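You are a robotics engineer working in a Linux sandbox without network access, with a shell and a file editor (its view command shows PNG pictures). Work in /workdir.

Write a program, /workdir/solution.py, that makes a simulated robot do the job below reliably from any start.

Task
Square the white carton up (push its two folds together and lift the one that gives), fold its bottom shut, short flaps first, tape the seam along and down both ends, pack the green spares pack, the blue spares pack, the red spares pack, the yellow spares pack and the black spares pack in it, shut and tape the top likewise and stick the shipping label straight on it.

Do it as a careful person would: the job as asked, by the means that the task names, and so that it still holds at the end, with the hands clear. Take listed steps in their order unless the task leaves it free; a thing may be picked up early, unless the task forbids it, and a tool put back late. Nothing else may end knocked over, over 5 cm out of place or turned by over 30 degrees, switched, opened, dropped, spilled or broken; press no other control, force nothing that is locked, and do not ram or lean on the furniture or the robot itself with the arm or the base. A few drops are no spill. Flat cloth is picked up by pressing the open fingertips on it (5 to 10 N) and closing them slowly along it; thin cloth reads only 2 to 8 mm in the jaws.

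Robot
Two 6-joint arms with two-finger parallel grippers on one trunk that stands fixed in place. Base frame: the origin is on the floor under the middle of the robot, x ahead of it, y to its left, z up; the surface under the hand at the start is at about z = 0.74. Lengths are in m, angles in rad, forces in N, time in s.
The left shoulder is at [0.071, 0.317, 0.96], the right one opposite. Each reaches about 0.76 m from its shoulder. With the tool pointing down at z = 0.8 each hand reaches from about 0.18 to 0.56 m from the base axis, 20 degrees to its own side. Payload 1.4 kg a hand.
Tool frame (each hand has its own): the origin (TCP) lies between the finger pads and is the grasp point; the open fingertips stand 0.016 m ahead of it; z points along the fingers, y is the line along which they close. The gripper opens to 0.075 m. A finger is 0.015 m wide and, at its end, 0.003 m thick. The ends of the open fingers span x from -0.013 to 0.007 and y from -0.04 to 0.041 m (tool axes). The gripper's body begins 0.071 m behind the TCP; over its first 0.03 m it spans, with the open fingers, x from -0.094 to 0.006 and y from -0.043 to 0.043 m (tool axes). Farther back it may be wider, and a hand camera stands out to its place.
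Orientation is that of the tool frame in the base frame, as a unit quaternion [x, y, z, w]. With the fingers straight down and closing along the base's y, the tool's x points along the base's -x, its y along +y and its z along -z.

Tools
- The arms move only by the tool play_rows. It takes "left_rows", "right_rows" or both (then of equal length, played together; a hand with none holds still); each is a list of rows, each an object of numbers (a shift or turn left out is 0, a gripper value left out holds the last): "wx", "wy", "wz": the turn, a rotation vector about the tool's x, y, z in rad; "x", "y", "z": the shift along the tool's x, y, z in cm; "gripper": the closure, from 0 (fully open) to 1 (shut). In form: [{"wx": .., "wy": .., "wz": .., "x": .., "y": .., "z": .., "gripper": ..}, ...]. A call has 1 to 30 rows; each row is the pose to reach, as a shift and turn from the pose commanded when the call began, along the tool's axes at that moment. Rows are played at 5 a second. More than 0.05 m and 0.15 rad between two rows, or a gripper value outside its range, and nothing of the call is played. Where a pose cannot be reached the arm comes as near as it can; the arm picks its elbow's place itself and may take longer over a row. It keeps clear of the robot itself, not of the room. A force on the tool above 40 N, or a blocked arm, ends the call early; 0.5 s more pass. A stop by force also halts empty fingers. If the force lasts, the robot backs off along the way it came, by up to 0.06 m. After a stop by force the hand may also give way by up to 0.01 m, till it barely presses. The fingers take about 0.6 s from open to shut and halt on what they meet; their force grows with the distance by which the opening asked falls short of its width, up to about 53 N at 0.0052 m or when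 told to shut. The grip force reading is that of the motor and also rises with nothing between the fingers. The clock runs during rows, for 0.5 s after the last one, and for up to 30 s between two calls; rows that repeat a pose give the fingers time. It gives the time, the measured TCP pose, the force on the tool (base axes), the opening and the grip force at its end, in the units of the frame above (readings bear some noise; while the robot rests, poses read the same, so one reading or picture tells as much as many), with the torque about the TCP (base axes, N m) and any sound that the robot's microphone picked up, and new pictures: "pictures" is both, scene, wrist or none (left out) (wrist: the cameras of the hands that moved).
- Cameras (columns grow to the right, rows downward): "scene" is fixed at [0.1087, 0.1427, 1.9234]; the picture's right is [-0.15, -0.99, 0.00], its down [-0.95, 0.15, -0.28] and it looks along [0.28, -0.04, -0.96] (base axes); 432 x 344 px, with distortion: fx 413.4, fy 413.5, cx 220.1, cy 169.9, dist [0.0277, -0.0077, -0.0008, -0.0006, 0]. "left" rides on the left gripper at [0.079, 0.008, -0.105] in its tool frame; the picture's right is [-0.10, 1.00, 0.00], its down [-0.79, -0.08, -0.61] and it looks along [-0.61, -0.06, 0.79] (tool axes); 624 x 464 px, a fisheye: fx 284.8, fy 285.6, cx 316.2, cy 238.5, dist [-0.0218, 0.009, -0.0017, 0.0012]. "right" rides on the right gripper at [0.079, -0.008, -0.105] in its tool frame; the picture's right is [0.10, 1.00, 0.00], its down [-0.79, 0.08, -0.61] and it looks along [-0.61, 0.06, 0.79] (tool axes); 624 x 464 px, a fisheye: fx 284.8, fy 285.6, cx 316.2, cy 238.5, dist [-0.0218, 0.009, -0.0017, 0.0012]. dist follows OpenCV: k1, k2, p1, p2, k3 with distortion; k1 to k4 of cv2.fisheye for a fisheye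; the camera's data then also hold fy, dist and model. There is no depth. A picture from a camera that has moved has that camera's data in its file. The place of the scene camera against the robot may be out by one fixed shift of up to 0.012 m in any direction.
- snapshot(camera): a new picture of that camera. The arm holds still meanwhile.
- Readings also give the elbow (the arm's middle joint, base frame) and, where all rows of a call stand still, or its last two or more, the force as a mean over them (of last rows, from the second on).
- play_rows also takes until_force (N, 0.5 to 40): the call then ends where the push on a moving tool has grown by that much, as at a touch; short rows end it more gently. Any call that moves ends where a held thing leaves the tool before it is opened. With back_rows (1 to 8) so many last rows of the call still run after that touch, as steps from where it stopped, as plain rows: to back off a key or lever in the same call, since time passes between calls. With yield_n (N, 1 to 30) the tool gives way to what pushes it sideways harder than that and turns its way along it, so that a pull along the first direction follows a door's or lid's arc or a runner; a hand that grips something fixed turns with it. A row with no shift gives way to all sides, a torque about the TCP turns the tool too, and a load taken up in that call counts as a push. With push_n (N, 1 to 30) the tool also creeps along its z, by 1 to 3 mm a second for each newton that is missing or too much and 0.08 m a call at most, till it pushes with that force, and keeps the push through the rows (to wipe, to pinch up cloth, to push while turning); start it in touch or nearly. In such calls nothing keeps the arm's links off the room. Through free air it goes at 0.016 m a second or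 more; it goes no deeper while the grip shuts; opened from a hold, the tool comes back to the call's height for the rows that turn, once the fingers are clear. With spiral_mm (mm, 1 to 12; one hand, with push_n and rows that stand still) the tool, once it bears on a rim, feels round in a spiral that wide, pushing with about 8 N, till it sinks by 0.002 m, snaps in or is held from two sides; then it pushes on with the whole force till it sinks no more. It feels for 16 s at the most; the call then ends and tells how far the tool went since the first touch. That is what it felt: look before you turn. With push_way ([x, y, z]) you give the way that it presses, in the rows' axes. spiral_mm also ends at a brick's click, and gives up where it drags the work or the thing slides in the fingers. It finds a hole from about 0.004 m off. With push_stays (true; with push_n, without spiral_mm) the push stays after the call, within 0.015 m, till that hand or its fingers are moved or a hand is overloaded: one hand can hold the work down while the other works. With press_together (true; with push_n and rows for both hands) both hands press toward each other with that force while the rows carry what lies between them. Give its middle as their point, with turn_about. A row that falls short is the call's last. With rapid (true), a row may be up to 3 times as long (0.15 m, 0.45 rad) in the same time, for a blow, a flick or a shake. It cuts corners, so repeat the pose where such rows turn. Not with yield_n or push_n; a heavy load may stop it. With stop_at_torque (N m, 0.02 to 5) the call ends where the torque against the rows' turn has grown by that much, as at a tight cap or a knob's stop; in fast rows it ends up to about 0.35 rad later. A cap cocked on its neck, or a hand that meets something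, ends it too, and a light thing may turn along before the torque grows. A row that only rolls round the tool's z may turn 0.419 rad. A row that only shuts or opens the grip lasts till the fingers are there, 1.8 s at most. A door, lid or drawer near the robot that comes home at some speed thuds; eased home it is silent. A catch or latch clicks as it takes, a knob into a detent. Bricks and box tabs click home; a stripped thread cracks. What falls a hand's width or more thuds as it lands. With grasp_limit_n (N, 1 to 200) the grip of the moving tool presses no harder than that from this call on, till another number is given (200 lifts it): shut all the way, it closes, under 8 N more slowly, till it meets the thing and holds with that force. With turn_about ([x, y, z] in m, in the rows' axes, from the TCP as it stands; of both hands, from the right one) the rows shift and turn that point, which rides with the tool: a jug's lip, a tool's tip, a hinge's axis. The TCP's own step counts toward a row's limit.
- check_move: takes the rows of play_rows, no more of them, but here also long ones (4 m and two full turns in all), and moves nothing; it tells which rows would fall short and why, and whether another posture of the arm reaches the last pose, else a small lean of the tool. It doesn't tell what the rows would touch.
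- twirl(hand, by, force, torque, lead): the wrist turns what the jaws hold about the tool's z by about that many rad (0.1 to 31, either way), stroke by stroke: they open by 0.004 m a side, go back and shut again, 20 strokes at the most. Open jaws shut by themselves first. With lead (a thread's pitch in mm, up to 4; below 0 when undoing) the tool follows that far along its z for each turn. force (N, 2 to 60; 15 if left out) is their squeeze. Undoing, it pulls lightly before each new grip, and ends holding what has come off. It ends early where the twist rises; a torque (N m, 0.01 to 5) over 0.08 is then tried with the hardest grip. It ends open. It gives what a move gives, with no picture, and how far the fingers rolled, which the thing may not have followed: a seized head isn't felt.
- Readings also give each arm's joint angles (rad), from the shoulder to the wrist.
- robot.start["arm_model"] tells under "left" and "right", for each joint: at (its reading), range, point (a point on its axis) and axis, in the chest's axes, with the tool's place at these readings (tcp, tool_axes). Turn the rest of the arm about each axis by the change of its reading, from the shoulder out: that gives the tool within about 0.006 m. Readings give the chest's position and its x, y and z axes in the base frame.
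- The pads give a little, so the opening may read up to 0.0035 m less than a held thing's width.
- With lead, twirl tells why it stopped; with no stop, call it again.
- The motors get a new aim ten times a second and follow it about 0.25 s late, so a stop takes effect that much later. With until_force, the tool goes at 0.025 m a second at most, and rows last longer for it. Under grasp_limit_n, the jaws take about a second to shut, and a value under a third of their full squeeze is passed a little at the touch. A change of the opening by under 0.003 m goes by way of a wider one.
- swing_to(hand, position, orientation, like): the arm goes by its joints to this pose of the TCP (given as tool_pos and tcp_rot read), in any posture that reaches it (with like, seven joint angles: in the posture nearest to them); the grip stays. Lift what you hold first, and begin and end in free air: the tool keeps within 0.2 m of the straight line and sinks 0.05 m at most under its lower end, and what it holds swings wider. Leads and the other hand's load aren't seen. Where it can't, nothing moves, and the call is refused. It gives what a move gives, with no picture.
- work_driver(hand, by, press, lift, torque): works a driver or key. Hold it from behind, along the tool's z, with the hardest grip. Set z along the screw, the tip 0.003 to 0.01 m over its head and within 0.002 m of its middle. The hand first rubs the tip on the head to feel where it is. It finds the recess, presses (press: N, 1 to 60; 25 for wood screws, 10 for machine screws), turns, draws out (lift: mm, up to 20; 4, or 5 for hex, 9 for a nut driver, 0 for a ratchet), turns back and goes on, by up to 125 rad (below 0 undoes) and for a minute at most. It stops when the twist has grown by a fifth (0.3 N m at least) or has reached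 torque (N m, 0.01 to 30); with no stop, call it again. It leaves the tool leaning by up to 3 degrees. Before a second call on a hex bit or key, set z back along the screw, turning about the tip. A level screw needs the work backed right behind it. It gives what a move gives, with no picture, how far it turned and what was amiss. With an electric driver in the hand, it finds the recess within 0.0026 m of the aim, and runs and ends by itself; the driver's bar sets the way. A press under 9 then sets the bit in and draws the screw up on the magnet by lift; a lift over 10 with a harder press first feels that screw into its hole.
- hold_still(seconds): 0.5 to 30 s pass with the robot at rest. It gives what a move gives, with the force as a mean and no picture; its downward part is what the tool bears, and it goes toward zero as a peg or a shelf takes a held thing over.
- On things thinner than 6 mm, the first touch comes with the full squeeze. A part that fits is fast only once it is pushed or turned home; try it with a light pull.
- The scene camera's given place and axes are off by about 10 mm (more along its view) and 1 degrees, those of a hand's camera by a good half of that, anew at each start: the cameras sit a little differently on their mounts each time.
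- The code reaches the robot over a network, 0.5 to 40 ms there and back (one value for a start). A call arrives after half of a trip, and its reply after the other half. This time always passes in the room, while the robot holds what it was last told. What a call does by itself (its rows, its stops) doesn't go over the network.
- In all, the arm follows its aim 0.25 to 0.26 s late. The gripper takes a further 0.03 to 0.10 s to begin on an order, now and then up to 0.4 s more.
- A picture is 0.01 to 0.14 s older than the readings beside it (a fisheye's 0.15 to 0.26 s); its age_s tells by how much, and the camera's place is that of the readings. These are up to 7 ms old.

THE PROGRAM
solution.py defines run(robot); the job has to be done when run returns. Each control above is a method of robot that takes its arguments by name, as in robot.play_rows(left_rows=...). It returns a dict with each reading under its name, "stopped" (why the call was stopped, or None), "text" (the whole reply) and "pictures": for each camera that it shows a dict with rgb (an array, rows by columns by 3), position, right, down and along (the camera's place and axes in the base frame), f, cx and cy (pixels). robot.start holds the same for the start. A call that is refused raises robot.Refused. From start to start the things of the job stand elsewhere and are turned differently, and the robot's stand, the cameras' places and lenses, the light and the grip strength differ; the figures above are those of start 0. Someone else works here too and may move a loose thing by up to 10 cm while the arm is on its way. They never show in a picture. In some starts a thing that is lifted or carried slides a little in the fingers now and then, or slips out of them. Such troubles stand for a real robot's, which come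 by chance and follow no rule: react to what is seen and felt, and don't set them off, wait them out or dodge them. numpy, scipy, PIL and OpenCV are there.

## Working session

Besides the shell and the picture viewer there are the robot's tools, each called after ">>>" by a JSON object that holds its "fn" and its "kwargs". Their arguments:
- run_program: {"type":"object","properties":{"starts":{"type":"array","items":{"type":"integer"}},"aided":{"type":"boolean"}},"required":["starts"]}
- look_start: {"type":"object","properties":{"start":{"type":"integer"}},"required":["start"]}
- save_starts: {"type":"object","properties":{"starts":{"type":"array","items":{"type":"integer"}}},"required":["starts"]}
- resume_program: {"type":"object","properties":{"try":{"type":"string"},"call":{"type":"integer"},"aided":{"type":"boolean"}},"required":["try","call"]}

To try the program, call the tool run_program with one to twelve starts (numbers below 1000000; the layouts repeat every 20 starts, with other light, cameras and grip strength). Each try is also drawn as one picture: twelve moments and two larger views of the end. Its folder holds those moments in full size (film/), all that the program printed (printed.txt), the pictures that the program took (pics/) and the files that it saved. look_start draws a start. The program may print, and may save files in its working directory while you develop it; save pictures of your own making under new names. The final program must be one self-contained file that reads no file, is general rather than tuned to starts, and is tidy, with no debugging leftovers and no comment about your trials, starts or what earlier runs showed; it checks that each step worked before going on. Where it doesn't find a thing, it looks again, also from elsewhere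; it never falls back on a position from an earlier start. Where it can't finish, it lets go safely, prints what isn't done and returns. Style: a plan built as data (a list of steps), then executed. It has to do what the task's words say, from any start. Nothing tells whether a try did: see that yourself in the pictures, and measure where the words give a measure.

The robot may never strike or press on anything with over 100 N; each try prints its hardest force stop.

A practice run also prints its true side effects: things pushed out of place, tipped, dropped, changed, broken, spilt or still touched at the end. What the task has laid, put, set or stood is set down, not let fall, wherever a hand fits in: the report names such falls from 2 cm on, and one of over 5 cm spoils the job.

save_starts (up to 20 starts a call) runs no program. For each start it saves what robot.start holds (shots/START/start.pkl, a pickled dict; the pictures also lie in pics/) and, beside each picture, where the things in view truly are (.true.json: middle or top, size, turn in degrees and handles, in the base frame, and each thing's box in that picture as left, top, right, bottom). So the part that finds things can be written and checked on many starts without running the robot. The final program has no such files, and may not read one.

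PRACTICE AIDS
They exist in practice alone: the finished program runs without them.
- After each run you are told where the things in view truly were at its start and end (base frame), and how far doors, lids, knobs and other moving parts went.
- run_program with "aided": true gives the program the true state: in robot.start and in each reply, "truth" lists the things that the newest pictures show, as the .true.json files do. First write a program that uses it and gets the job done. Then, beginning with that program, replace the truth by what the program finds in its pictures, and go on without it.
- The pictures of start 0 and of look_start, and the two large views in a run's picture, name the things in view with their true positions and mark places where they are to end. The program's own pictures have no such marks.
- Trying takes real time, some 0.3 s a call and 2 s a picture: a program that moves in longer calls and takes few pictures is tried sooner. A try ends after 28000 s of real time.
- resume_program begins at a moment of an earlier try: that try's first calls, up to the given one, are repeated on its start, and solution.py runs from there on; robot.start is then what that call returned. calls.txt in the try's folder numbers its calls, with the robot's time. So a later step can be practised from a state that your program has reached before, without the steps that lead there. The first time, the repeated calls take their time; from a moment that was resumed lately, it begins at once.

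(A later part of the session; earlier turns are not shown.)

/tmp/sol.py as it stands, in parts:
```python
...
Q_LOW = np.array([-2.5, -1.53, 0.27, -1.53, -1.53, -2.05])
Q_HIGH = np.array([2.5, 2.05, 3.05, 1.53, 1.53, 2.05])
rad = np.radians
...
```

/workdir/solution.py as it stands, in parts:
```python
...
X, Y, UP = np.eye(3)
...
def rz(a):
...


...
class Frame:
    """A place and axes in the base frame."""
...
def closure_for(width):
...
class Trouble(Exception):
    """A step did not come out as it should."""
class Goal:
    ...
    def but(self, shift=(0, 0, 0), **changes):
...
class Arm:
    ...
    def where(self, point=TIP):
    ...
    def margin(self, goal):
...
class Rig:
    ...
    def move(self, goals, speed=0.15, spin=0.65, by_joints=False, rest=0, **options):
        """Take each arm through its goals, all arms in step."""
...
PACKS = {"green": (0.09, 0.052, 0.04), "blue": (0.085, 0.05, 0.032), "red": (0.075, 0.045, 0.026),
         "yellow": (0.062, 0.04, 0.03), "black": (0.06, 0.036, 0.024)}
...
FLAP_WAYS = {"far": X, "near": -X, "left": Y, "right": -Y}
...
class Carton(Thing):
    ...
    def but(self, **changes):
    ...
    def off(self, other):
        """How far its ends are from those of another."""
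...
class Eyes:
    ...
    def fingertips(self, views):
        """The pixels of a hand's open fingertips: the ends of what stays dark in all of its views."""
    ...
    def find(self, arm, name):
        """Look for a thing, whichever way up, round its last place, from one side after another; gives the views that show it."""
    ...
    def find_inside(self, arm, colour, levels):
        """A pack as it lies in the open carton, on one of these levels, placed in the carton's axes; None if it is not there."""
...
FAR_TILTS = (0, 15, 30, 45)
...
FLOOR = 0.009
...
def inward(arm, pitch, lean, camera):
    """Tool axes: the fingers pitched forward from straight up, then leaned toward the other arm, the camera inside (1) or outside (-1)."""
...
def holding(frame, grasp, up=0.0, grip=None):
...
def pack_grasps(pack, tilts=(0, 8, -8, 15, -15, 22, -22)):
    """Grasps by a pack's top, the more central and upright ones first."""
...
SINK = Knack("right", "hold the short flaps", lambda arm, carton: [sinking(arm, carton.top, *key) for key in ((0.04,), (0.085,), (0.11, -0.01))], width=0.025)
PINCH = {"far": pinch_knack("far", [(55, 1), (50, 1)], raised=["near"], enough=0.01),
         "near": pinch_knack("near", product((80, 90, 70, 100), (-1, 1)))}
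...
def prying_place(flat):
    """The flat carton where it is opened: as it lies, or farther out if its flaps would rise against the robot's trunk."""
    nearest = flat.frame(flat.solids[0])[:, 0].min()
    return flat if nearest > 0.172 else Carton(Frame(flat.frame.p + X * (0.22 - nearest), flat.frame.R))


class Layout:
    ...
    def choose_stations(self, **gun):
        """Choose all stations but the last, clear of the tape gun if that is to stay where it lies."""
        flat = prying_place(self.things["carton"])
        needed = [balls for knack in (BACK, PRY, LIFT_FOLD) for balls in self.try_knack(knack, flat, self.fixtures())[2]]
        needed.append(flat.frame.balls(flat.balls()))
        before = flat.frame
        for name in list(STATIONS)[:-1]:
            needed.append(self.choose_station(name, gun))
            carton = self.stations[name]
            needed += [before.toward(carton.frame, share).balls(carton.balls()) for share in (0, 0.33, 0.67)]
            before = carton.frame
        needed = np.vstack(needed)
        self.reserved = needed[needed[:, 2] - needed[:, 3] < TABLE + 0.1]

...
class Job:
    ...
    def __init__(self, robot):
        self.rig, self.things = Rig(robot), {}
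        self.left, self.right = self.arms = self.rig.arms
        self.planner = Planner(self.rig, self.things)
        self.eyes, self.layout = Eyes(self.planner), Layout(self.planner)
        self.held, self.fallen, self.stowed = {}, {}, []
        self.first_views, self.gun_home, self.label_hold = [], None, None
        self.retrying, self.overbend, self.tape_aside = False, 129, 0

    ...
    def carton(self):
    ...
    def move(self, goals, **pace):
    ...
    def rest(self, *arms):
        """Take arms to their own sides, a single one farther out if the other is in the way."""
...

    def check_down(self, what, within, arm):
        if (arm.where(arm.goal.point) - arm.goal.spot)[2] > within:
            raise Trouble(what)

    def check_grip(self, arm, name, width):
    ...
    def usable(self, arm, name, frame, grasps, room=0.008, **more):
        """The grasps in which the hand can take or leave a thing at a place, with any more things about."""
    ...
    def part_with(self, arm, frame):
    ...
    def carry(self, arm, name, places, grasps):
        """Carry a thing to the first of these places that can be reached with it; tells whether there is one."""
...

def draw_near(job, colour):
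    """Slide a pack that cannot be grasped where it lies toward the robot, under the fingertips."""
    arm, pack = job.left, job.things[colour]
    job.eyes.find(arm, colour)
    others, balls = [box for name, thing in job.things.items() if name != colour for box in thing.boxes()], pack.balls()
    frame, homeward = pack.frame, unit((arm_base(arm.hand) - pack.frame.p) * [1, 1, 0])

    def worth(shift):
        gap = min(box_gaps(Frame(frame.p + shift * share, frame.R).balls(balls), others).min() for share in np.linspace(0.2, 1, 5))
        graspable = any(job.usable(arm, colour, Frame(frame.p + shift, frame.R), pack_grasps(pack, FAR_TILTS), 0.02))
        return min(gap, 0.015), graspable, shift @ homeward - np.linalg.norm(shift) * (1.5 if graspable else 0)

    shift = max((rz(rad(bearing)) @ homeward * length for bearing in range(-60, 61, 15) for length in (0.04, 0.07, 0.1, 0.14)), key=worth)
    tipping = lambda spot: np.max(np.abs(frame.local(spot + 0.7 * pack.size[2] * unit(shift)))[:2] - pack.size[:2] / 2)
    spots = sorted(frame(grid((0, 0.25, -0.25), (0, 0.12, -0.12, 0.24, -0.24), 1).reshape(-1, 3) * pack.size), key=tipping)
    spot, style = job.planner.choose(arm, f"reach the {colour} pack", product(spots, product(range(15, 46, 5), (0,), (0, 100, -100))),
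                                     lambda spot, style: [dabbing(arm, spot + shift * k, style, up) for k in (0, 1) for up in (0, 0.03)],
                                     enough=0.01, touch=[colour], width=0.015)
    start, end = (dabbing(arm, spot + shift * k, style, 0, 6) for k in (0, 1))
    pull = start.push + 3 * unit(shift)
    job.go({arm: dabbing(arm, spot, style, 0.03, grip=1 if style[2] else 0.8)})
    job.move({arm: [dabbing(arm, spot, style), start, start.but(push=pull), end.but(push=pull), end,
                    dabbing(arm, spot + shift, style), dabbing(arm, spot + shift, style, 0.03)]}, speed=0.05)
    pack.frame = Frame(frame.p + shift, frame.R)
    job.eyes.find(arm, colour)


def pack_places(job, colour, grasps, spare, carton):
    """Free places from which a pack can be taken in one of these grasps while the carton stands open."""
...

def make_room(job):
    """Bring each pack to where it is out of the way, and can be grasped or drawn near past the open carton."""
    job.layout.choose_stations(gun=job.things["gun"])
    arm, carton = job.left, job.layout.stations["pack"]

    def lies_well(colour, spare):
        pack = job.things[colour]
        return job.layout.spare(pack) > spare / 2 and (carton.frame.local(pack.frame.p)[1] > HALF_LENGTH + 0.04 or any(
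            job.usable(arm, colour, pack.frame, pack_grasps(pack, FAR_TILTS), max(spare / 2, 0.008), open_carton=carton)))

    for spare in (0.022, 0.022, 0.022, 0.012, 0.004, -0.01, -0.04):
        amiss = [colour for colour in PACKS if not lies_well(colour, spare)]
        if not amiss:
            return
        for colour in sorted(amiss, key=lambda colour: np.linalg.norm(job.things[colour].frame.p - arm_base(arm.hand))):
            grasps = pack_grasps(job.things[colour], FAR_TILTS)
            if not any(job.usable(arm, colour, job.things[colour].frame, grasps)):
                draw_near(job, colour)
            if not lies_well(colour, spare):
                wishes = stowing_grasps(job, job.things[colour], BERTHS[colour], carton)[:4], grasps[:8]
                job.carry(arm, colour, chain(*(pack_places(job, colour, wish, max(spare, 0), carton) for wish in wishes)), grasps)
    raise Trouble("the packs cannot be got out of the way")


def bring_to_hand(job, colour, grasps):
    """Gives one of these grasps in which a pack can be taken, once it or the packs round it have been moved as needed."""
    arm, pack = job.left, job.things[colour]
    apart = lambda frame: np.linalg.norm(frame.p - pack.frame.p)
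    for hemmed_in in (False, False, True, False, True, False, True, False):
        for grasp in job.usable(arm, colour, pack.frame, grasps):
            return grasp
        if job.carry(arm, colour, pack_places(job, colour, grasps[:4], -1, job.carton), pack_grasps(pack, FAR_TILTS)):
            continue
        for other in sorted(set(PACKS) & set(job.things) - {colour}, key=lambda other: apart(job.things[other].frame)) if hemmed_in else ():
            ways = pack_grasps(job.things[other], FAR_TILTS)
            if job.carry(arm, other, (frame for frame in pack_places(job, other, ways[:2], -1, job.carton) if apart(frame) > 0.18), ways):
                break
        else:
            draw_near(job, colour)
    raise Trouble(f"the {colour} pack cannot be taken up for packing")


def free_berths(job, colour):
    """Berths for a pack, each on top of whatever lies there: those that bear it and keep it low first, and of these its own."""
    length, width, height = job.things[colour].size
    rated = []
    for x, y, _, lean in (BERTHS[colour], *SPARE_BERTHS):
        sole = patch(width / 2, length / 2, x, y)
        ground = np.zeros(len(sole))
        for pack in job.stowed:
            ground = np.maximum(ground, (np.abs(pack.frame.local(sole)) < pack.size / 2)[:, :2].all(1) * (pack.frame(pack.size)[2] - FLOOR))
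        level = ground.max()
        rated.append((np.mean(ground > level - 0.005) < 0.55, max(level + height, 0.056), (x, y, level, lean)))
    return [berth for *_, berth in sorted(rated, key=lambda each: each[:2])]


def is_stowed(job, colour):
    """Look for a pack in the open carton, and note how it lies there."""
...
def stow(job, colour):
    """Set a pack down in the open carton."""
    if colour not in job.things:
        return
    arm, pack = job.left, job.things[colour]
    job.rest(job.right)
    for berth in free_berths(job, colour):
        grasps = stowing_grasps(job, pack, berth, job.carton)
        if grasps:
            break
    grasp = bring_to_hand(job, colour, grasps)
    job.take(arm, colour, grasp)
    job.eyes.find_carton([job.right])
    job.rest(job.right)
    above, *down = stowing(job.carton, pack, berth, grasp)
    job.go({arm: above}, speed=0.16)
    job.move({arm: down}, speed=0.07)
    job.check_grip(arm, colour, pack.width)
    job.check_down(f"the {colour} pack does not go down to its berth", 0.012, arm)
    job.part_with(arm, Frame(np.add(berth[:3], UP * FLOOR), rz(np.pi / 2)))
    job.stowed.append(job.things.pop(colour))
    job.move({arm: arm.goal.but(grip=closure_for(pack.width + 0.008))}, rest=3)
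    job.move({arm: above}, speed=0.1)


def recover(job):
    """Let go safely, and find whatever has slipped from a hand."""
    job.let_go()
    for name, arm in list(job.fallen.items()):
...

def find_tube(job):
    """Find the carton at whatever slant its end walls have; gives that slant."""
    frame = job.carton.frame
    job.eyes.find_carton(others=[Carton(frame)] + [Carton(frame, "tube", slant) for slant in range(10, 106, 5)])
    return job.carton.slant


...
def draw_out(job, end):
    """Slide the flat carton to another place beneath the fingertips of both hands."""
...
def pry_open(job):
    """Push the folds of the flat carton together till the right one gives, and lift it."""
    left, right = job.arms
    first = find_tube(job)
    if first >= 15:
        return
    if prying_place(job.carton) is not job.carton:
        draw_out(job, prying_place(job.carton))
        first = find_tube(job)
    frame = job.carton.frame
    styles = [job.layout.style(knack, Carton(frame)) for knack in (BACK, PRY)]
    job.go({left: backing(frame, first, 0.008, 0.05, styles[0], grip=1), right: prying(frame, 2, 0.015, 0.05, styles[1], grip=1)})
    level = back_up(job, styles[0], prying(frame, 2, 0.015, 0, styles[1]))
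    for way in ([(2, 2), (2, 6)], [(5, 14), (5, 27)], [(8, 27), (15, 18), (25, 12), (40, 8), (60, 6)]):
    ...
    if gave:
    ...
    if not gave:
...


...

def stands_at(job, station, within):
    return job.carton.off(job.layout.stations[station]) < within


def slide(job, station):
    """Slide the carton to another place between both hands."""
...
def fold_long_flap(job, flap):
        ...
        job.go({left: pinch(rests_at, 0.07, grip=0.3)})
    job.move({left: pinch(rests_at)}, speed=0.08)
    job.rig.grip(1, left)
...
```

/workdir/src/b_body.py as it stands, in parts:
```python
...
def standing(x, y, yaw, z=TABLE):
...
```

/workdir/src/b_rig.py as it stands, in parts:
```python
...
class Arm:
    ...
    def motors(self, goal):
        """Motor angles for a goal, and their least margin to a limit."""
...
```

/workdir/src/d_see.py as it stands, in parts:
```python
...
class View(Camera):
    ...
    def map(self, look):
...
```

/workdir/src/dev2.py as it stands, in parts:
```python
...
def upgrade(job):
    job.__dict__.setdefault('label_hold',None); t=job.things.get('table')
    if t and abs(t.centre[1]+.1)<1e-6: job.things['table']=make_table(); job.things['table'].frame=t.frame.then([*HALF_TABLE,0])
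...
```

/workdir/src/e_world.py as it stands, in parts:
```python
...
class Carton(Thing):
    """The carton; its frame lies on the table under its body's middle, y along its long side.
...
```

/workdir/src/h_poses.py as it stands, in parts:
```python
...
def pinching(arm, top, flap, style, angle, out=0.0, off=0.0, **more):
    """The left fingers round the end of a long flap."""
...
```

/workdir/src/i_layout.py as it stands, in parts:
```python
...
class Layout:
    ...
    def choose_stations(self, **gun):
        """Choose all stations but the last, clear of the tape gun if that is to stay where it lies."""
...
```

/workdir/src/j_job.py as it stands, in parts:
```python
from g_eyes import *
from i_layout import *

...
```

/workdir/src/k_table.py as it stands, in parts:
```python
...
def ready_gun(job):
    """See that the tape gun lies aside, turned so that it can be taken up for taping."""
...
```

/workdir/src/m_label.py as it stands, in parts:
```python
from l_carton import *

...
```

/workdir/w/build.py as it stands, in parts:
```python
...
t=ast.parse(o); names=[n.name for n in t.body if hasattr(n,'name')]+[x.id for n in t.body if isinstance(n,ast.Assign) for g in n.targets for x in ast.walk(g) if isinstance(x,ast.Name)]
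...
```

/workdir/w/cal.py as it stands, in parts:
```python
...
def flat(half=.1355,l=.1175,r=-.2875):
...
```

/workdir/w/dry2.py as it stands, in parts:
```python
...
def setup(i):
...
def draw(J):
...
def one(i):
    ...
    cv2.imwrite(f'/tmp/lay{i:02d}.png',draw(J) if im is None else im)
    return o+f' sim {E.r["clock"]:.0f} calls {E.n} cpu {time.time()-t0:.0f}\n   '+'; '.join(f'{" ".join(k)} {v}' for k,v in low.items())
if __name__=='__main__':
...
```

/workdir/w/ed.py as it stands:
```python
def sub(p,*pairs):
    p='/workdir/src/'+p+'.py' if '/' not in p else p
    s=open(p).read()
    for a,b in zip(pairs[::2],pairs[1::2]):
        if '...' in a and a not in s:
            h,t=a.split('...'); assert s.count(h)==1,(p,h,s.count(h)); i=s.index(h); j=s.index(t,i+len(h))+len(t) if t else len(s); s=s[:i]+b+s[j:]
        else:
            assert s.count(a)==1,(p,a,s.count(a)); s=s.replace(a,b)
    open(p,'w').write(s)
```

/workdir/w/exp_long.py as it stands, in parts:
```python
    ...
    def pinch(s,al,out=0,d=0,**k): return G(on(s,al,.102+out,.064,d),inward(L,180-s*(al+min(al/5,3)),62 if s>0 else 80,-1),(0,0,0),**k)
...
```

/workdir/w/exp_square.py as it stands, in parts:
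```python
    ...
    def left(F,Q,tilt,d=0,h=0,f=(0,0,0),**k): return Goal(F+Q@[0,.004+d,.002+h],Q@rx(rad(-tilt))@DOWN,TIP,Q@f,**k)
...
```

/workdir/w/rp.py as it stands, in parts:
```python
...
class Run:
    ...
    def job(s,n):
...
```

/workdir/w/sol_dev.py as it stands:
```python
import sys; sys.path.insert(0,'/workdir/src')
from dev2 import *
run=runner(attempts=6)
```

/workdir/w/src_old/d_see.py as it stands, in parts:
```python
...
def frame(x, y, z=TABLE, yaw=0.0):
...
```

View /workdir/runs/099_start96/film.png

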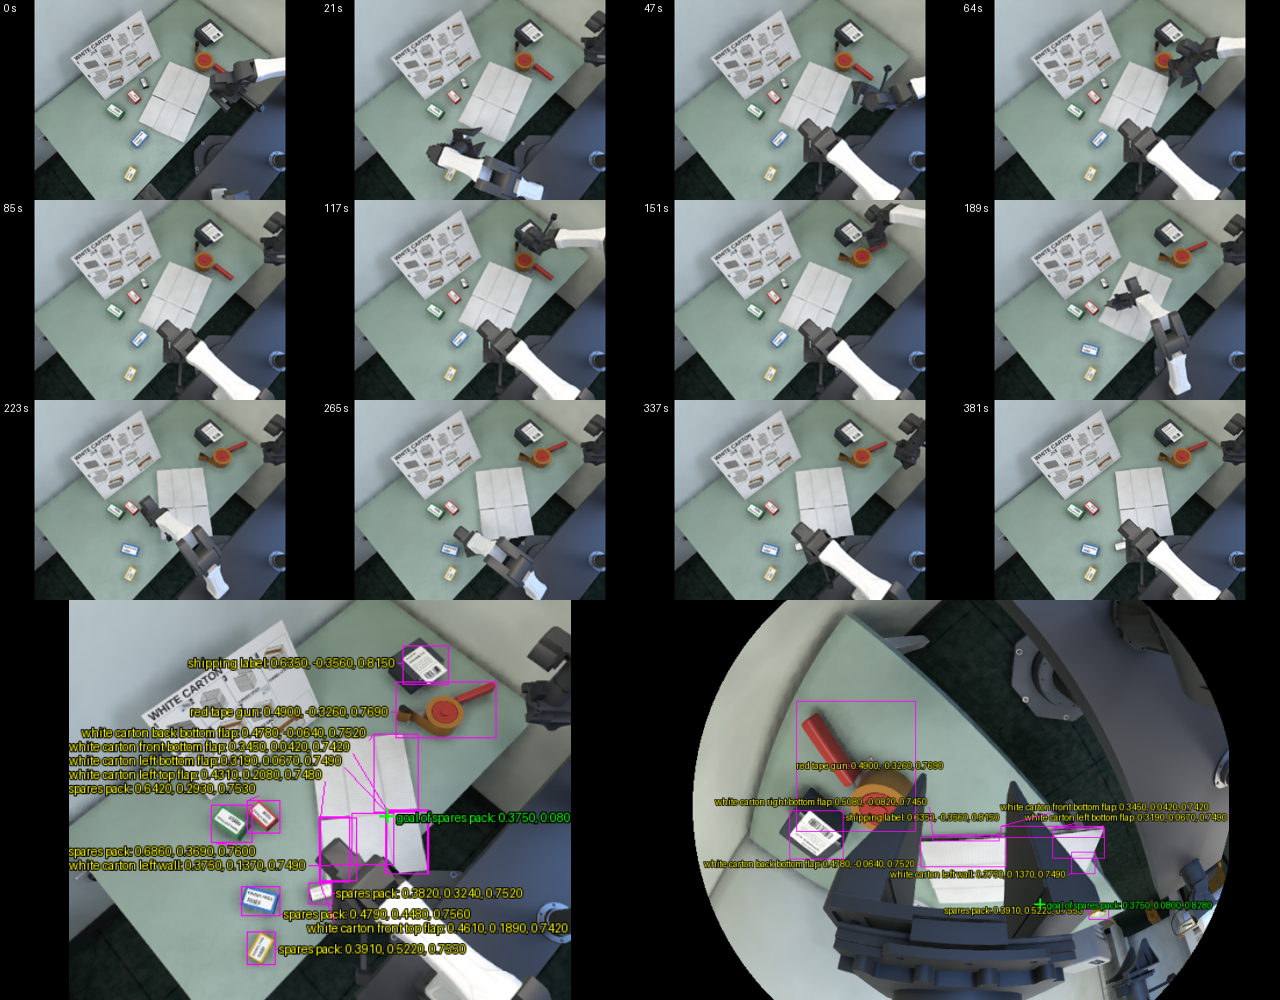

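View /workdir/runs/099_start99/film.png

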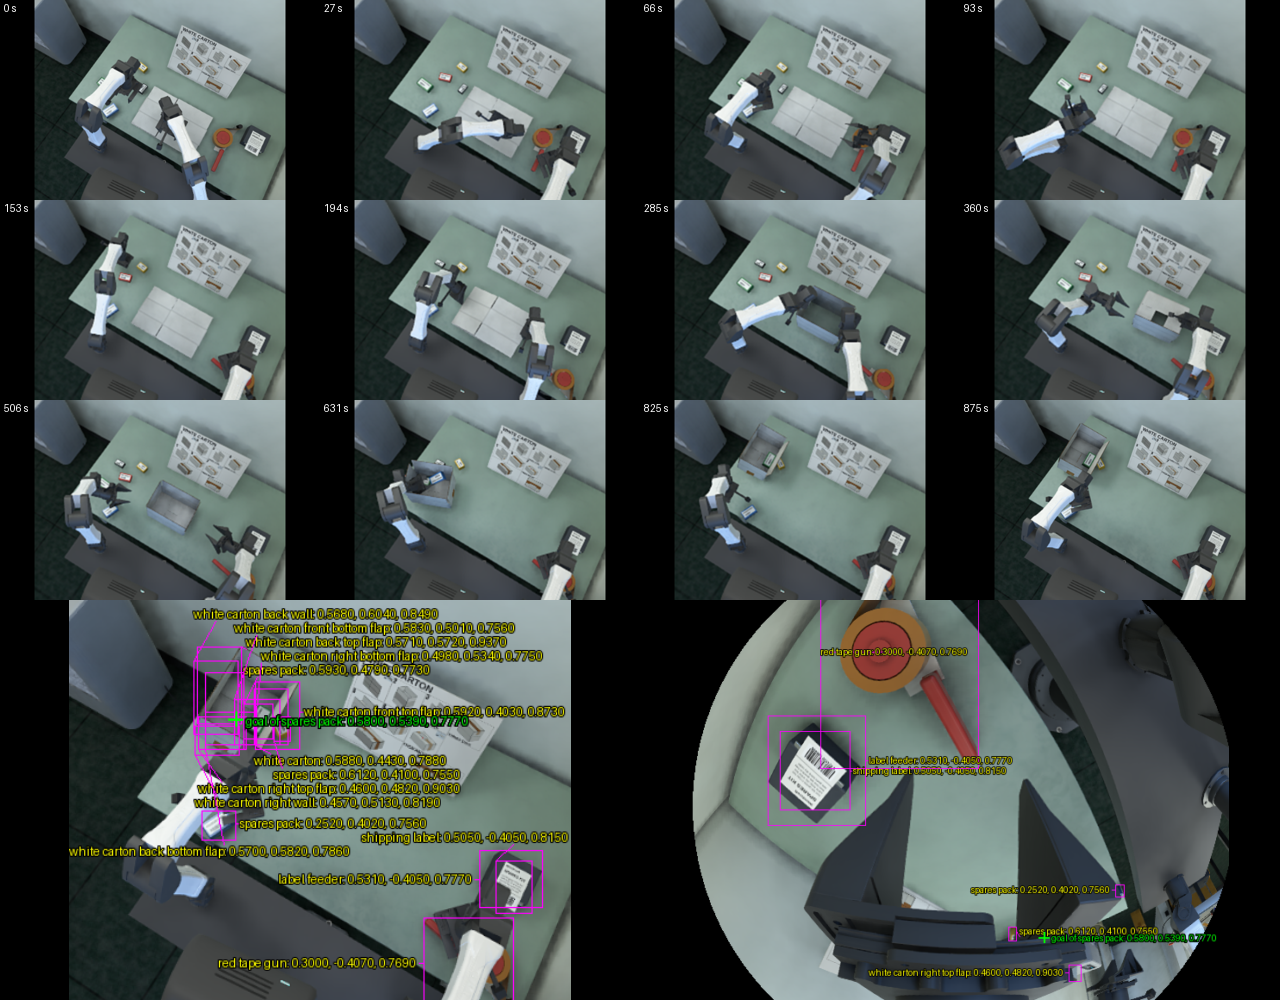

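```bash
cd /workdir/w; sed -n '/^def pinching/,/^$/p;/^def stowing/,/^$/p;/^def pack_grasps/,/^$/p;/^def holding/,/^$/p' ../src/h_poses.py; grep -n "BERTHS\|^FAR_TILTS\|^FLOOR" ../src/h_poses.py | cut -c1-260; grep -n "^ROOMY\|^TIGHT\|^Q_LOW\|^Q_HIGH" ../src/*.py; awk '$2>520 && $2<640 && /snapshot/' ../runs/099_start99/calls.txt | tr '\n' ' '; cat > t1.py <<'E'
from rp import *
j=Run('096_start65').job(200)
for x,y,w in((.47,-.04,10),(.47,-.08,4),(.45,-.04,10),(.45,-.08,4),(.45,-.02,10),(.49,-.04,10),(.47,-.04,4)):
    c=Carton(standing(x,y,rad(w)),'on flaps')
    for st in ((55,1),(50,1),(60,1),(45,1)):
        o=[]
        for key in((0, 0), (65, 0), (81, 0), (81, 0.05), (0, 0.07)):
            q,m=j.left.motors(pinching(j.left,c.top,'far',st,*key)); k=np.argmin(np.minimum(q-Q_LOW,Q_HIGH-q)); o.append('%.2f/%s'%(m,k if np.isclose(np.minimum(q-Q_LOW,Q_HIGH-q)[k],m) else 'r'))
        print(x,y,w,st,*o)
E
python t1.py
```

```text
def holding(frame, grasp, up=0.0, grip=None):
    return Goal(frame(grasp.p) + UP * up, frame.R @ grasp.R, grip=grip)

def pack_grasps(pack, tilts=(0, 8, -8, 15, -15, 22, -22)):
    """Grasps by a pack's top, the more central and upright ones first."""
    length, _, height = pack.size
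    ways = sorted(product((0, 0.2, -0.2, 0.36, -0.36), tilts, (0, np.pi)), key=lambda way: abs(way[0]) + abs(way[1]) / 60)
    return [Frame([share * length, 0, height - 0.003], rz(turn) @ ry(rad(tilt)) @ DOWN) for share, tilt, turn in ways]

def stowing(carton, pack, berth, grasp):
    """From over the open flaps down to a pack's berth, where those by the far wall lean a little toward the robot."""
    x, y, z, lean = berth
    low = FLOOR + z + pack.width / 2 * np.sin(rad(lean))
    return [holding(carton.frame.then([x, y, height], ry(-rad(angle)) @ rz(-np.pi / 2)), grasp)
            for height, angle in ((0.22, 14), (0.13, lean), (0.07, lean), (low, lean))]

def pinching(arm, top, flap, style, angle, out=0.0, off=0.0, **more):
    """The left fingers round the end of a long flap."""
    R = inward(arm, 180 - FLAP_WAYS[flap][0] * angle, *style)
    return aimed(top, on_flap(flap, angle, 0.064, off)[0] + Y * (0.11 + out), R, (0, 0, 0), **more)

6:FAR_TILTS = (0, 15, 30, 45)
9:FLOOR = 0.009
10:BERTHS = {"green": (0.035, 0.035, 0, 12), "blue": (0.035, -0.06, 0, 12), "red": (-0.024, -0.053, 0, 0),
12:SPARE_BERTHS = [(x, y, 0, lean) for x, lean in ((0.035, 12), (-0.024, 0), (0.015, 6), (-0.005, 0)) for y in np.arange(-0.06, 0.061, 0.015)]
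../src/a_base.py:14:Q_LOW = np.array([-2.5, -1.53, 0.27, -1.53, -1.53, -2.05])
../src/a_base.py:15:Q_HIGH = np.array([2.5, 2.05, 3.05, 1.53, 1.53, 2.05])
../src/f_plan.py:6:ROOMY, TIGHT = 0.025, -0.008
276 527.6 s snapshot 286 547.7 s snapshot 289 552.4 s snapshot 296 563.3 s snapshot 306 586.2 s snapshot 313 597.0 s snapshot 325 631.8 s snapshot 328 634.5 s snapshot 0.47 -0.04 10 (55, 1) 0.02/5 0.32/5 0.19/3 0.16/3 0.27/5
0.47 -0.04 10 (50, 1) 0.05/5 0.32/5 0.18/3 0.15/3 0.27/5
0.47 -0.04 10 (60, 1) -0.02/5 0.32/5 0.21/3 0.18/3 0.25/5
0.47 -0.04 10 (45, 1) 0.07/5 0.32/5 0.18/3 0.13/3 0.27/5
0.47 -0.08 4 (55, 1) 0.05/5 0.33/5 0.29/3 0.26/3 0.28/5
0.47 -0.08 4 (50, 1) 0.08/5 0.33/5 0.28/3 0.25/3 0.28/5
0.47 -0.08 4 (60, 1) 0.00/5 0.33/5 0.31/3 0.29/3 0.26/5
0.47 -0.08 4 (45, 1) 0.09/5 0.33/5 0.27/3 0.23/3 0.28/5
0.45 -0.04 10 (55, 1) 0.01/5 0.32/5 0.14/3 0.11/3 0.27/5
0.45 -0.04 10 (50, 1) 0.04/5 0.31/5 0.13/3 0.09/3 0.27/5
0.45 -0.04 10 (60, 1) -0.03/5 0.31/5 0.15/3 0.13/3 0.25/5
0.45 -0.04 10 (45, 1) 0.06/5 0.31/5 0.13/3 0.08/3 0.27/5
0.45 -0.08 4 (55, 1) 0.03/5 0.33/5 0.24/3 0.21/3 0.27/5
0.45 -0.08 4 (50, 1) 0.06/5 0.33/5 0.23/3 0.19/3 0.28/5
0.45 -0.08 4 (60, 1) -0.01/5 0.32/5 0.25/3 0.23/3 0.26/5
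0.45 -0.08 4 (45, 1) 0.08/5 0.32/5 0.22/3 0.18/3 0.28/5
0.45 -0.02 10 (55, 1) 0.08/5 0.34/5 0.13/3 0.12/3 0.35/5
0.45 -0.02 10 (50, 1) 0.10/5 0.34/5 0.12/3 0.10/3 0.35/5
0.45 -0.02 10 (60, 1) 0.04/5 0.33/5 0.15/3 0.14/3 0.35/5
0.45 -0.02 10 (45, 1) 0.12/5 0.33/5 0.11/3 0.08/3 0.34/5
0.49 -0.04 10 (55, 1) 0.03/5 0.32/5 0.25/3 0.22/3 0.26/5
0.49 -0.04 10 (50, 1) 0.06/5 0.32/5 0.23/3 0.20/3 0.27/5
0.49 -0.04 10 (60, 1) -0.02/5 0.32/5 0.26/3 0.24/3 0.25/5
0.49 -0.04 10 (45, 1) 0.08/5 0.32/5 0.23/3 0.19/3 0.27/5
0.47 -0.04 4 (55, 1) 0.18/5 0.37/5 0.28/3 0.27/3 0.39/3
0.47 -0.04 4 (50, 1) 0.19/5 0.37/5 0.26/3 0.25/3 0.34/3
0.47 -0.04 4 (60, 1) 0.15/5 0.37/5 0.30/3 0.30/3 0.43/5
0.47 -0.04 4 (45, 1) 0.20/5 0.37/5 0.24/3 0.23/3 0.29/3
```

```bash
cd /workdir/w; sed -n 290,326p ../runs/099_start99/calls.txt | awk '{printf "%s:%s:%s ",$1,$2,substr($4,1,4)}'; cat > pics2.py <<'E'
import sys,glob,cv2,numpy as np,os
d=sorted(glob.glob(f'/workdir/runs/{sys.argv[1]}*'))[-1]
sn=[int(l.split()[0]) for l in open(d+'/calls.txt') if 'snapshot' in l]; fs=sorted(glob.glob(d+'/pics/*.png'),key=lambda f:int(os.path.basename(f).split('_')[0]))[-len(sn):]; F=dict(zip(sn,fs))
sc=float(([a[1:] for a in sys.argv[2:] if a[0]=='s'] or [.66])[0])
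ims=[cv2.resize(cv2.imread(F[int(a)]),None,fx=sc,fy=sc,interpolation=cv2.INTER_AREA) for a in sys.argv[2:] if a[0]!='s']; c=min(len(ims),int(2/sc))
while len(ims)%c: ims.append(ims[0]*0)
cv2.imwrite('a.png',np.vstack([np.hstack(ims[i:i+c]) for i in range(0,len(ims),c)]))
E
python pics2.py 099_start99 286 289 296 306 313 325
```

```text
290:554.2:play 291:555.6:play 292:556.8:play 293:561.5:play 294:562.2:play 295:563.3:hold 296:563.3:snap 297:568.2:play 298:568.9:play 299:573.5:play 300:574.4:play 301:578.1:play 302:579.5:play 303:582.3:play 304:585.1:play 305:586.2:hold 306:586.2:snap 307:588.0:play 308:589.4:play 309:590.5:play 310:595.3:play 311:596.0:play 312:597.0:hold 313:597.0:snap 314:601.9:play 315:602.6:play 316:607.5:play 317:611.2:play 318:618.0:play 319:619.9:play 320:620.6:swin 321:621.3:play 322:626.0:swin 323:630.8:play 324:631.8:hold 325:631.8:snap 326:633.5:play 
```

View /workdir/w/a.png

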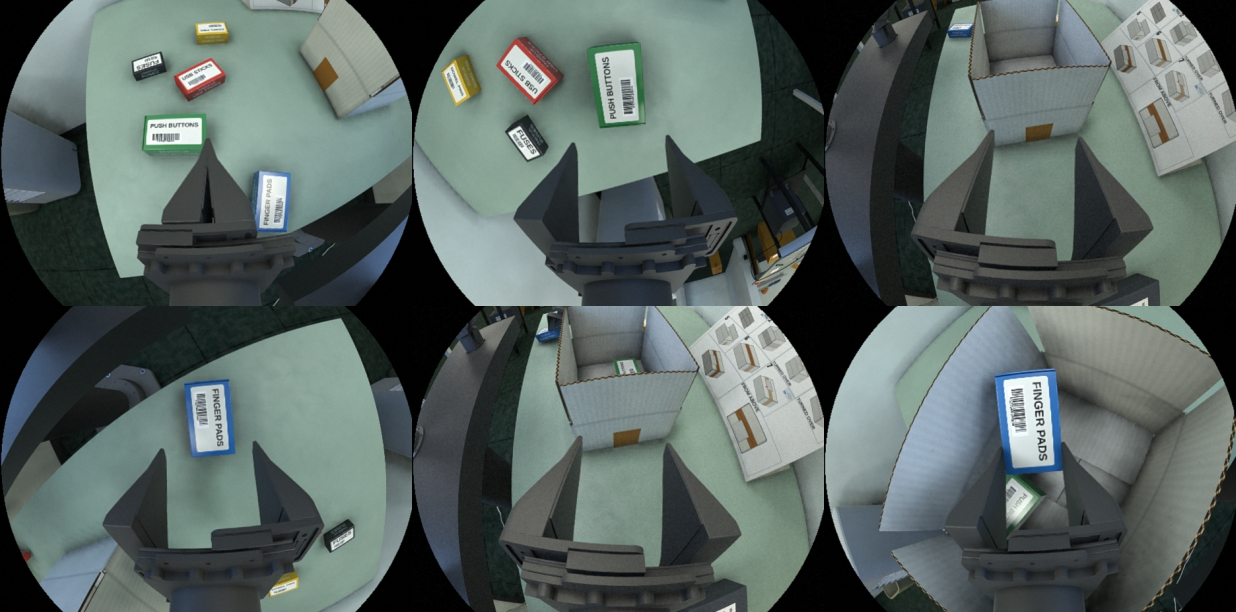

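```bash
cd /workdir/w; awk '$2>165 && $2<262' ../runs/099_start96/calls.txt | awk '{printf "%s:%s:%s ",$1,$2,substr($4,1,4)}'; python pics2.py 099_start96 $(awk '$2>165 && $2<262 && /snapshot/ {print $1}' ../runs/099_start96/calls.txt | head -8) s0.5
```

```text
93:165.6:play 94:167.1:play 95:168.2:play 96:170.7:play 97:172.1:play 98:172.8:play 99:174.1:play 100:178.8:play 101:179.8:hold 102:179.8:snap 103:183.2:play 104:187.1:play 105:188.6:play 106:189.7:hold 107:189.7:snap 108:191.2:play 109:192.2:hold 110:192.2:snap 111:194.0:play 112:198.5:play 113:200.2:play 114:201.2:hold 115:201.2:snap 116:202.1:play 117:203.1:hold 118:203.2:snap 119:204.9:play 120:208.3:play 121:210.0:play 122:211.1:hold 123:211.1:snap 124:212.0:play 125:213.0:hold 126:213.0:snap 127:217.2:play 128:222.6:play 129:226.9:play 130:227.9:hold 131:227.9:snap 132:232.5:play 133:236.4:play 134:237.4:hold 135:237.4:snap 136:241.9:play 137:246.5:play 138:250.8:play 139:251.8:hold 140:251.9:snap 141:256.1:play 142:257.1:hold 143:257.1:snap 144:258.9:play 145:260.3:play 146:261.5:play 
```

View /workdir/w/a.png

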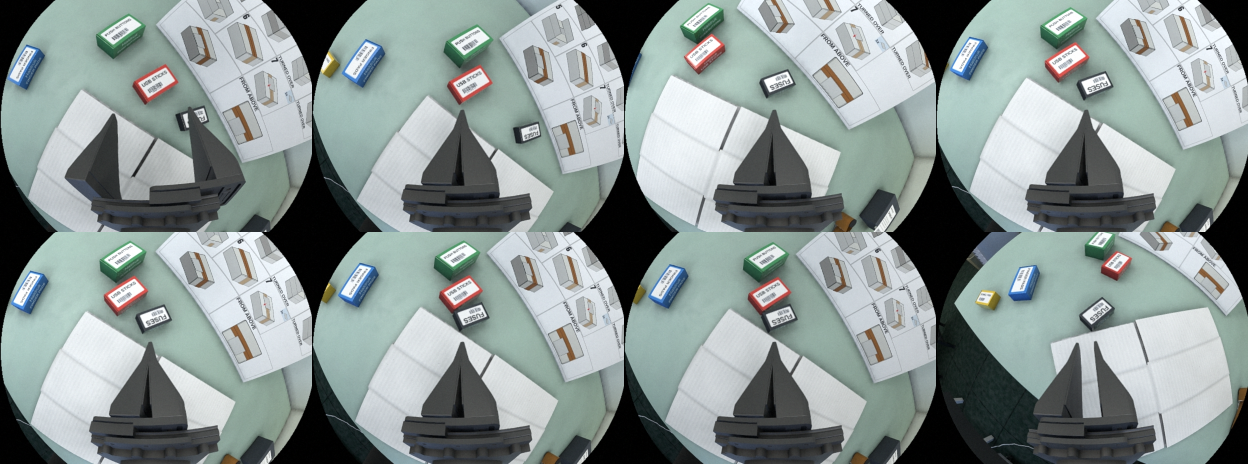

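```bash
cd /workdir/w; cat > e1.py <<'E'
from ed import *
sub('h_poses','R = inward(arm, 180 - FLAP_WAYS[flap][0] * angle, *style)','R = inward(arm, 180 - FLAP_WAYS[flap][0] * max(angle, PINCH_FROM), *style)','FLOOR = 0.009','FLOOR, PINCH_FROM = 0.009, 10')
sub('l_carton','job.move({left: pinch(rests_at)}, speed=0.08)','job.move({left: [pinch(rests_at), pinch(max(rests_at, PINCH_FROM))]}, speed=0.08)',
'''    if prying_place(job.carton) is not job.carton:
        draw_out(job, prying_place(job.carton))
''','''    if not stands_at(job, "pry", 0.04):
        draw_out(job, job.layout.stations["pry"].but())
''','''def stands_at(job, station, within):
    return job.carton.off(job.layout.stations[station]) < within


''','','''def find_tube(job):''','''def stands_at(job, station, within):
    return job.carton.off(job.layout.stations[station]) < within


def find_tube(job):''')
sub('i_layout','flat = prying_place(self.things["carton"])','flat = self.stations["pry"] = prying_place(self.things["carton"])',
'return flat if nearest > 0.172 else Carton(Frame(flat.frame.p + X * (0.22 - nearest), flat.frame.R))','return Carton(Frame(flat.frame.p + X * (0 if nearest > 0.172 else 0.22 - nearest), flat.frame.R))',
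'raised=["near"], enough=0.01)','raised=["near"], enough=0.018)')
sub('j_job','self.held, self.fallen, self.stowed = {}, {}, []','self.held, self.fallen, self.stowed, self.blocked = {}, {}, {}, []')
sub('k_table','''    """Slide a pack that cannot be grasped where it lies toward the robot, under the fingertips."""''','''    """Slide a pack toward the robot under the fingertips; tells whether there is a clear way for that."""''',
'''    shift = max((rz(rad(bearing))...key=worth)
''','''    shift = max((rz(rad(bearing)) @ homeward * length for bearing in range(-75, 76, 15) for length in (0.025, 0.045, 0.07, 0.1, 0.14)), key=worth)
    if worth(shift)[0] < 0:
        return False
''','''    pack.frame = Frame(frame.p + shift, frame.R)
    job.eyes.find(arm, colour)
''','''    pack.frame = Frame(frame.p + shift, frame.R)
    job.eyes.find(arm, colour)
    return True
''','''def make_room(job):''','''def clear_round(job, colour, spare, carton):
    """Carry off the nearest of the packs that hem one in; tells whether there is one that can be."""
    apart = lambda frame: np.linalg.norm(frame.p - job.things[colour].frame.p)
    for distance, other in sorted((apart(job.things[other].frame), other) for other in set(PACKS) & set(job.things) - {colour}):
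        grasps = pack_grasps(job.things[other], FAR_TILTS)
        places = (frame for frame in pack_places(job, other, grasps[:2], spare, carton) if apart(frame) > 0.18)
        if distance < 0.15 and job.carry(job.left, other, places, grasps):
            return True
    return False


def free_up(job, colour, spare, carton):
    """Make a pack that cannot be grasped easier to get at: move its neighbours if it is within reach, else the pack itself."""
    pack = job.things[colour]
    in_reach = any(job.left.margin(holding(pack.frame, grasp)) > 0.06 for grasp in pack_grasps(pack, FAR_TILTS))
    if not (in_reach and clear_round(job, colour, spare, carton) or draw_near(job, colour)):
        clear_round(job, colour, spare, carton)


def make_room(job):''','''                draw_near(job, colour)
            if not lies_well''','''                free_up(job, colour, max(spare, 0), carton)
            if not lies_well''','for spare in (0.022, 0.022, 0.022, 0.012','for spare in (0.022, 0.022, 0.022, 0.022, 0.012',
'''    apart = lambda frame: np.linalg.norm(frame.p - pack.frame.p)
    for hemmed_in...            draw_near(job, colour)
''','''    for _ in range(8):
        for grasp in job.usable(arm, colour, pack.frame, grasps):
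            return grasp
        if not job.carry(arm, colour, pack_places(job, colour, grasps[:4], -1, job.carton), pack_grasps(pack, FAR_TILTS)):
            free_up(job, colour, -1, job.carton)
''','for pack in job.stowed:','for pack in job.stowed.values():',
'''rated.append((np.mean(ground > level - 0.005) < 0.55, max(level + height, 0.056), (x, y, level, lean)))''','''unfit = np.mean(ground > level - 0.005) < 0.55 or job.blocked.count((x, y)) > 1
        rated.append((unfit, max(level + height, 0.056), (x, y, level, lean)))''',
'''    pack = job.eyes.find_inside(...        del job.things[colour]
''','''    tops = {round(pack.frame(pack.size)[2], 3) for other, pack in job.stowed.items() if other != colour}
    pack = job.eyes.find_inside(job.left, colour, {FLOOR} | tops)
    if pack:
        job.stowed[colour] = pack
        job.things.pop(colour, None)
''','''    job.rest(job.right)
    for berth in free_berths''','''    job.rest(job.right)
    for other in list(job.stowed) if job.retrying and job.blocked else ():
        is_stowed(job, other)
    for berth in free_berths''',
'''    job.move({arm: down}, speed=0.07)...    job.move({arm: above}, speed=0.1)
''','''    try:
        job.move({arm: down}, speed=0.07)
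        job.check_grip(arm, colour, pack.width)
        if job.above_goal(arm) > 0.012:
            job.blocked.append(berth[:2])
            raise Trouble(f"the {colour} pack does not go down to its berth")
        job.part_with(arm, Frame(np.add(berth[:3], UP * FLOOR), rz(np.pi / 2)))
        job.stowed[colour], job.blocked = job.things.pop(colour), []
        job.move({arm: arm.goal.but(grip=closure_for(pack.width + 0.008))}, rest=3)
    finally:
        job.move({arm: above}, speed=0.1)
''')
sub('j_job','''    def check_down(self, what, within, arm):
        if (arm.where(arm.goal.point) - arm.goal.spot)[2] > within:''','''    def above_goal(self, arm):
        return (arm.where(arm.goal.point) - arm.goal.spot)[2]

    def check_down(self, what, within, arm):
        if self.above_goal(arm) > within:''')
sub('dev2',"job.__dict__.setdefault('label_hold',None);","job.__dict__.setdefault('label_hold',None); job.__dict__.setdefault('blocked',[]); job.stowed=job.stowed if isinstance(job.stowed,dict) else dict(zip(PACKS,job.stowed));")
E
python e1.py; sed -i "s/for k,v in low.items())/for k,v in low.items() if v<(.02 if k[2]=='m' else .004) and 'fold_long_flap:2' not in k[0]+k[2][:0] or k[2]=='m' and v<.02)/" dry2.py;  timeout 570 python dry2.py 2>&1 | cut -c1-260; cp sol_dev.py ../solution.py
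```

```text
0:p(37,15,17) s(42,0,0) t(42,0,0) b(47,-8,4) p(44,8,0) t(47,-10,0) l(42,0,0) G(52,-36,-130) spare 0.036 DONE sim 890 calls 349 cpu 34
   
1:p(36,5,1) s(42,0,0) t(42,0,0) b(47,-8,4) p(44,8,0) t(47,-10,0) l(42,0,0) G(26,-37,-100) spare 0.058 DONE sim 849 calls 333 cpu 27
   
2: [2 17s sim 12]p(39,28,21) s(42,8,0) t(40,4,0) b(47,-4,10) p(44,8,0) t(47,-8,4) l(48,8,0) G(49,-39,60) spare 0.002 DONE sim 892 calls 343 cpu 48
   clamp:108 r hit 0.001; clamp:110 r hit 0.002; clamp:110 l m -0.022; slide:154 l m 0.004; slide:154 r box 0.0
3:p(35,19,1) s(44,4,0) t(42,0,0) b(47,-8,4) p(44,8,0) t(47,-10,0) l(48,8,0) G(28,-21,-100) spare 0.036 DONE sim 840 calls 323 cpu 32
   slide:154 r box 0.0; take_label:18 r hit -0.001; take_label:21 r hit 0.0
4:p(40,9,0) s(42,0,0) t(42,0,0) b(47,-8,4) p(44,8,0) t(47,-10,0) l(42,0,0) G(31,-33,-100) spare 0.037 DONE sim 872 calls 342 cpu 27
   stow:212 l m -0.005
5:p(41,13,-11) s(42,0,0) t(42,0,0) b(47,-8,4) p(44,8,0) t(47,-10,0) l(36,0,0) G(56,-30,-90) spare 0.016 DONE sim 833 calls 322 cpu 38
   hold_seam:246 l m 0.003
6:p(39,21,19) s(42,0,0) t(42,0,0) b(43,-6,4) p(42,8,0) t(47,-10,0) l(42,4,0) G(31,-24,-100) spare 0.018 DONE sim 885 calls 349 cpu 40
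   roll:273 r hit 0.002; slide:154 r box 0.001; take_label:18 r hit 0.002
7:p(45,14,2) s(44,4,0) t(42,0,0) b(47,-8,4) p(44,8,0) t(47,-10,0) l(42,0,0) G(35,-30,-80) spare 0.026 DONE sim 901 calls 339 cpu 34
   tape_seam:317 l m -0.004; take_label:18 r hit -0.0; take_label:21 r hit 0.001
8:p(50,19,0) s(44,4,0) t(42,0,0) b(47,-8,4) p(44,8,0) t(47,-10,0) l(42,0,0) G(32,-25,-70) spare 0.022 DONE sim 919 calls 345 cpu 41
   take_label:18 r hit -0.001
9:p(34,23,-2) s(44,4,0) t(40,0,0) b(43,-6,4) p(44,8,0) t(45,-8,0) l(42,8,0) G(23,-19,-70) spare 0.023 DONE sim 881 calls 337 cpu 44
   tape_seam:317 l m -0.006; unclamp:115 r hit -0.01; stow:212 l m 0.008; roll:273 r hit 0.0; slide:154 r m 0.012; slide:154 r box 0.0; unclamp:115 r m 0.012
10:
   FAIL move the packs out of the way: Trouble('the packs cannot be got out of the way') ['make_room:156'] sim 180 calls 65 cpu 22
   
11:p(39,3,15) s(42,0,0) t(42,0,0) b(47,-8,4) p(44,8,0) t(47,-10,0) l(42,0,0) G(37,-39,-100) spare 0.035 DONE sim 847 calls 335 cpu 26
   
12:p(44,3,-14) s(42,0,0) t(42,0,0) b(47,-8,4) p(44,8,0) t(47,-10,0) l(42,0,0) G(40,-40,-110) spare 0.037 DONE sim 888 calls 351 cpu 27
   
13:p(35,4,20) s(40,0,0) t(42,0,0) b(45,-8,4) p(44,8,0) t(45,-10,0) l(42,0,0) G(26,-37,-100) spare 0.046 DONE sim 828 calls 329 cpu 26
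   clamp:110 l m 0.003; slide:154 l m 0.019; slide:154 r box 0.003; take_label:18 r hit -0.002
14:p(40,5,7) s(42,0,0) t(42,0,0) b(47,-8,4) p(44,8,0) t(47,-10,0) l(42,0,0) G(44,-39,-110) spare 0.038 DONE sim 932 calls 360 cpu 29
   
15: [2 23s sim 11]p(41,30,-1) s(44,4,0) t(42,0,0) b(47,-4,10) p(44,8,0) t(47,-10,0) l(45,8,0) G(29,-19,-80) spare 0.021 DONE sim 849 calls 322 cpu 52
   slide:154 r box 0.0
16:
   FAIL move the packs out of the way: Trouble('the packs cannot be got out of the way') ['make_room:156'] sim 64 calls 37 cpu 25
   
17:p(39,6,9) s(42,0,0) t(42,0,0) b(47,-8,4) p(44,8,0) t(47,-10,0) l(42,0,0) G(44,-36,-120) spare 0.035 DONE sim 852 calls 334 cpu 26
   
18:p(35,9,0) s(42,0,0) t(42,0,0) b(47,-8,4) p(44,8,0) t(47,-10,0) l(42,0,0) G(26,-33,-100) spare 0.060 DONE sim 836 calls 323 cpu 24
   
19:p(40,14,0) s(42,0,0) t(42,0,0) b(47,-4,10) p(44,8,0) t(47,-10,0) l(36,0,0) G(29,-30,-90) spare 0.038 DONE sim 825 calls 321 cpu 24
   
```

```bash
cd /workdir/w; cat > dry3.py <<'E'
import dry2,k_table
from dry2 import *
for f in('draw_near','clear_round'):
    def w(job,c,*a,f=f,g=getattr(k_table,f)):
        p=job.things[c].frame.p[:2]; r=g(job,c,*a); print(' ',f,c,p,r,job.things[c].frame.p[:2]); return r
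    setattr(k_table,f,w)
ims=[]
for i in map(int,sys.argv[1:]):
    J,E=setup(i); J.first={n:t.frame for n,t in J.things.items()}; J.rest(*J.arms); J.layout.choose_stations(); ready_gun(J); print(i)
    try: make_room(J)
    except Trouble as e: print(e)
    ims.append(draw(J)[:,:600])
cv2.imwrite('a.png',np.hstack(ims))
E
python dry3.py 10 16 | uniq | awk '!s[$0]++'
```

```text
10
  draw_near red [0.567 0.017] True [0.566 0.087]
  draw_near black [0.643 0.059] True [0.63  0.158]
  draw_near red [0.566 0.087] True [0.57  0.111]
  draw_near black [0.63  0.158] True [0.617 0.179]
  draw_near red [0.57  0.111] True [0.566 0.136]
  draw_near black [0.617 0.179] False [0.617 0.179]
  clear_round black [0.617 0.179] False [0.617 0.179]
  clear_round red [0.566 0.136] False [0.566 0.136]
  draw_near red [0.566 0.136] False [0.566 0.136]
the packs cannot be got out of the way
16
  draw_near red [0.682 0.241] True [0.637 0.295]
  draw_near black [0.703 0.141] True [0.651 0.226]
  draw_near black [0.651 0.226] True [0.631 0.242]
  draw_near black [0.631 0.242] False [0.631 0.242]
  clear_round black [0.631 0.242] False [0.631 0.242]
```

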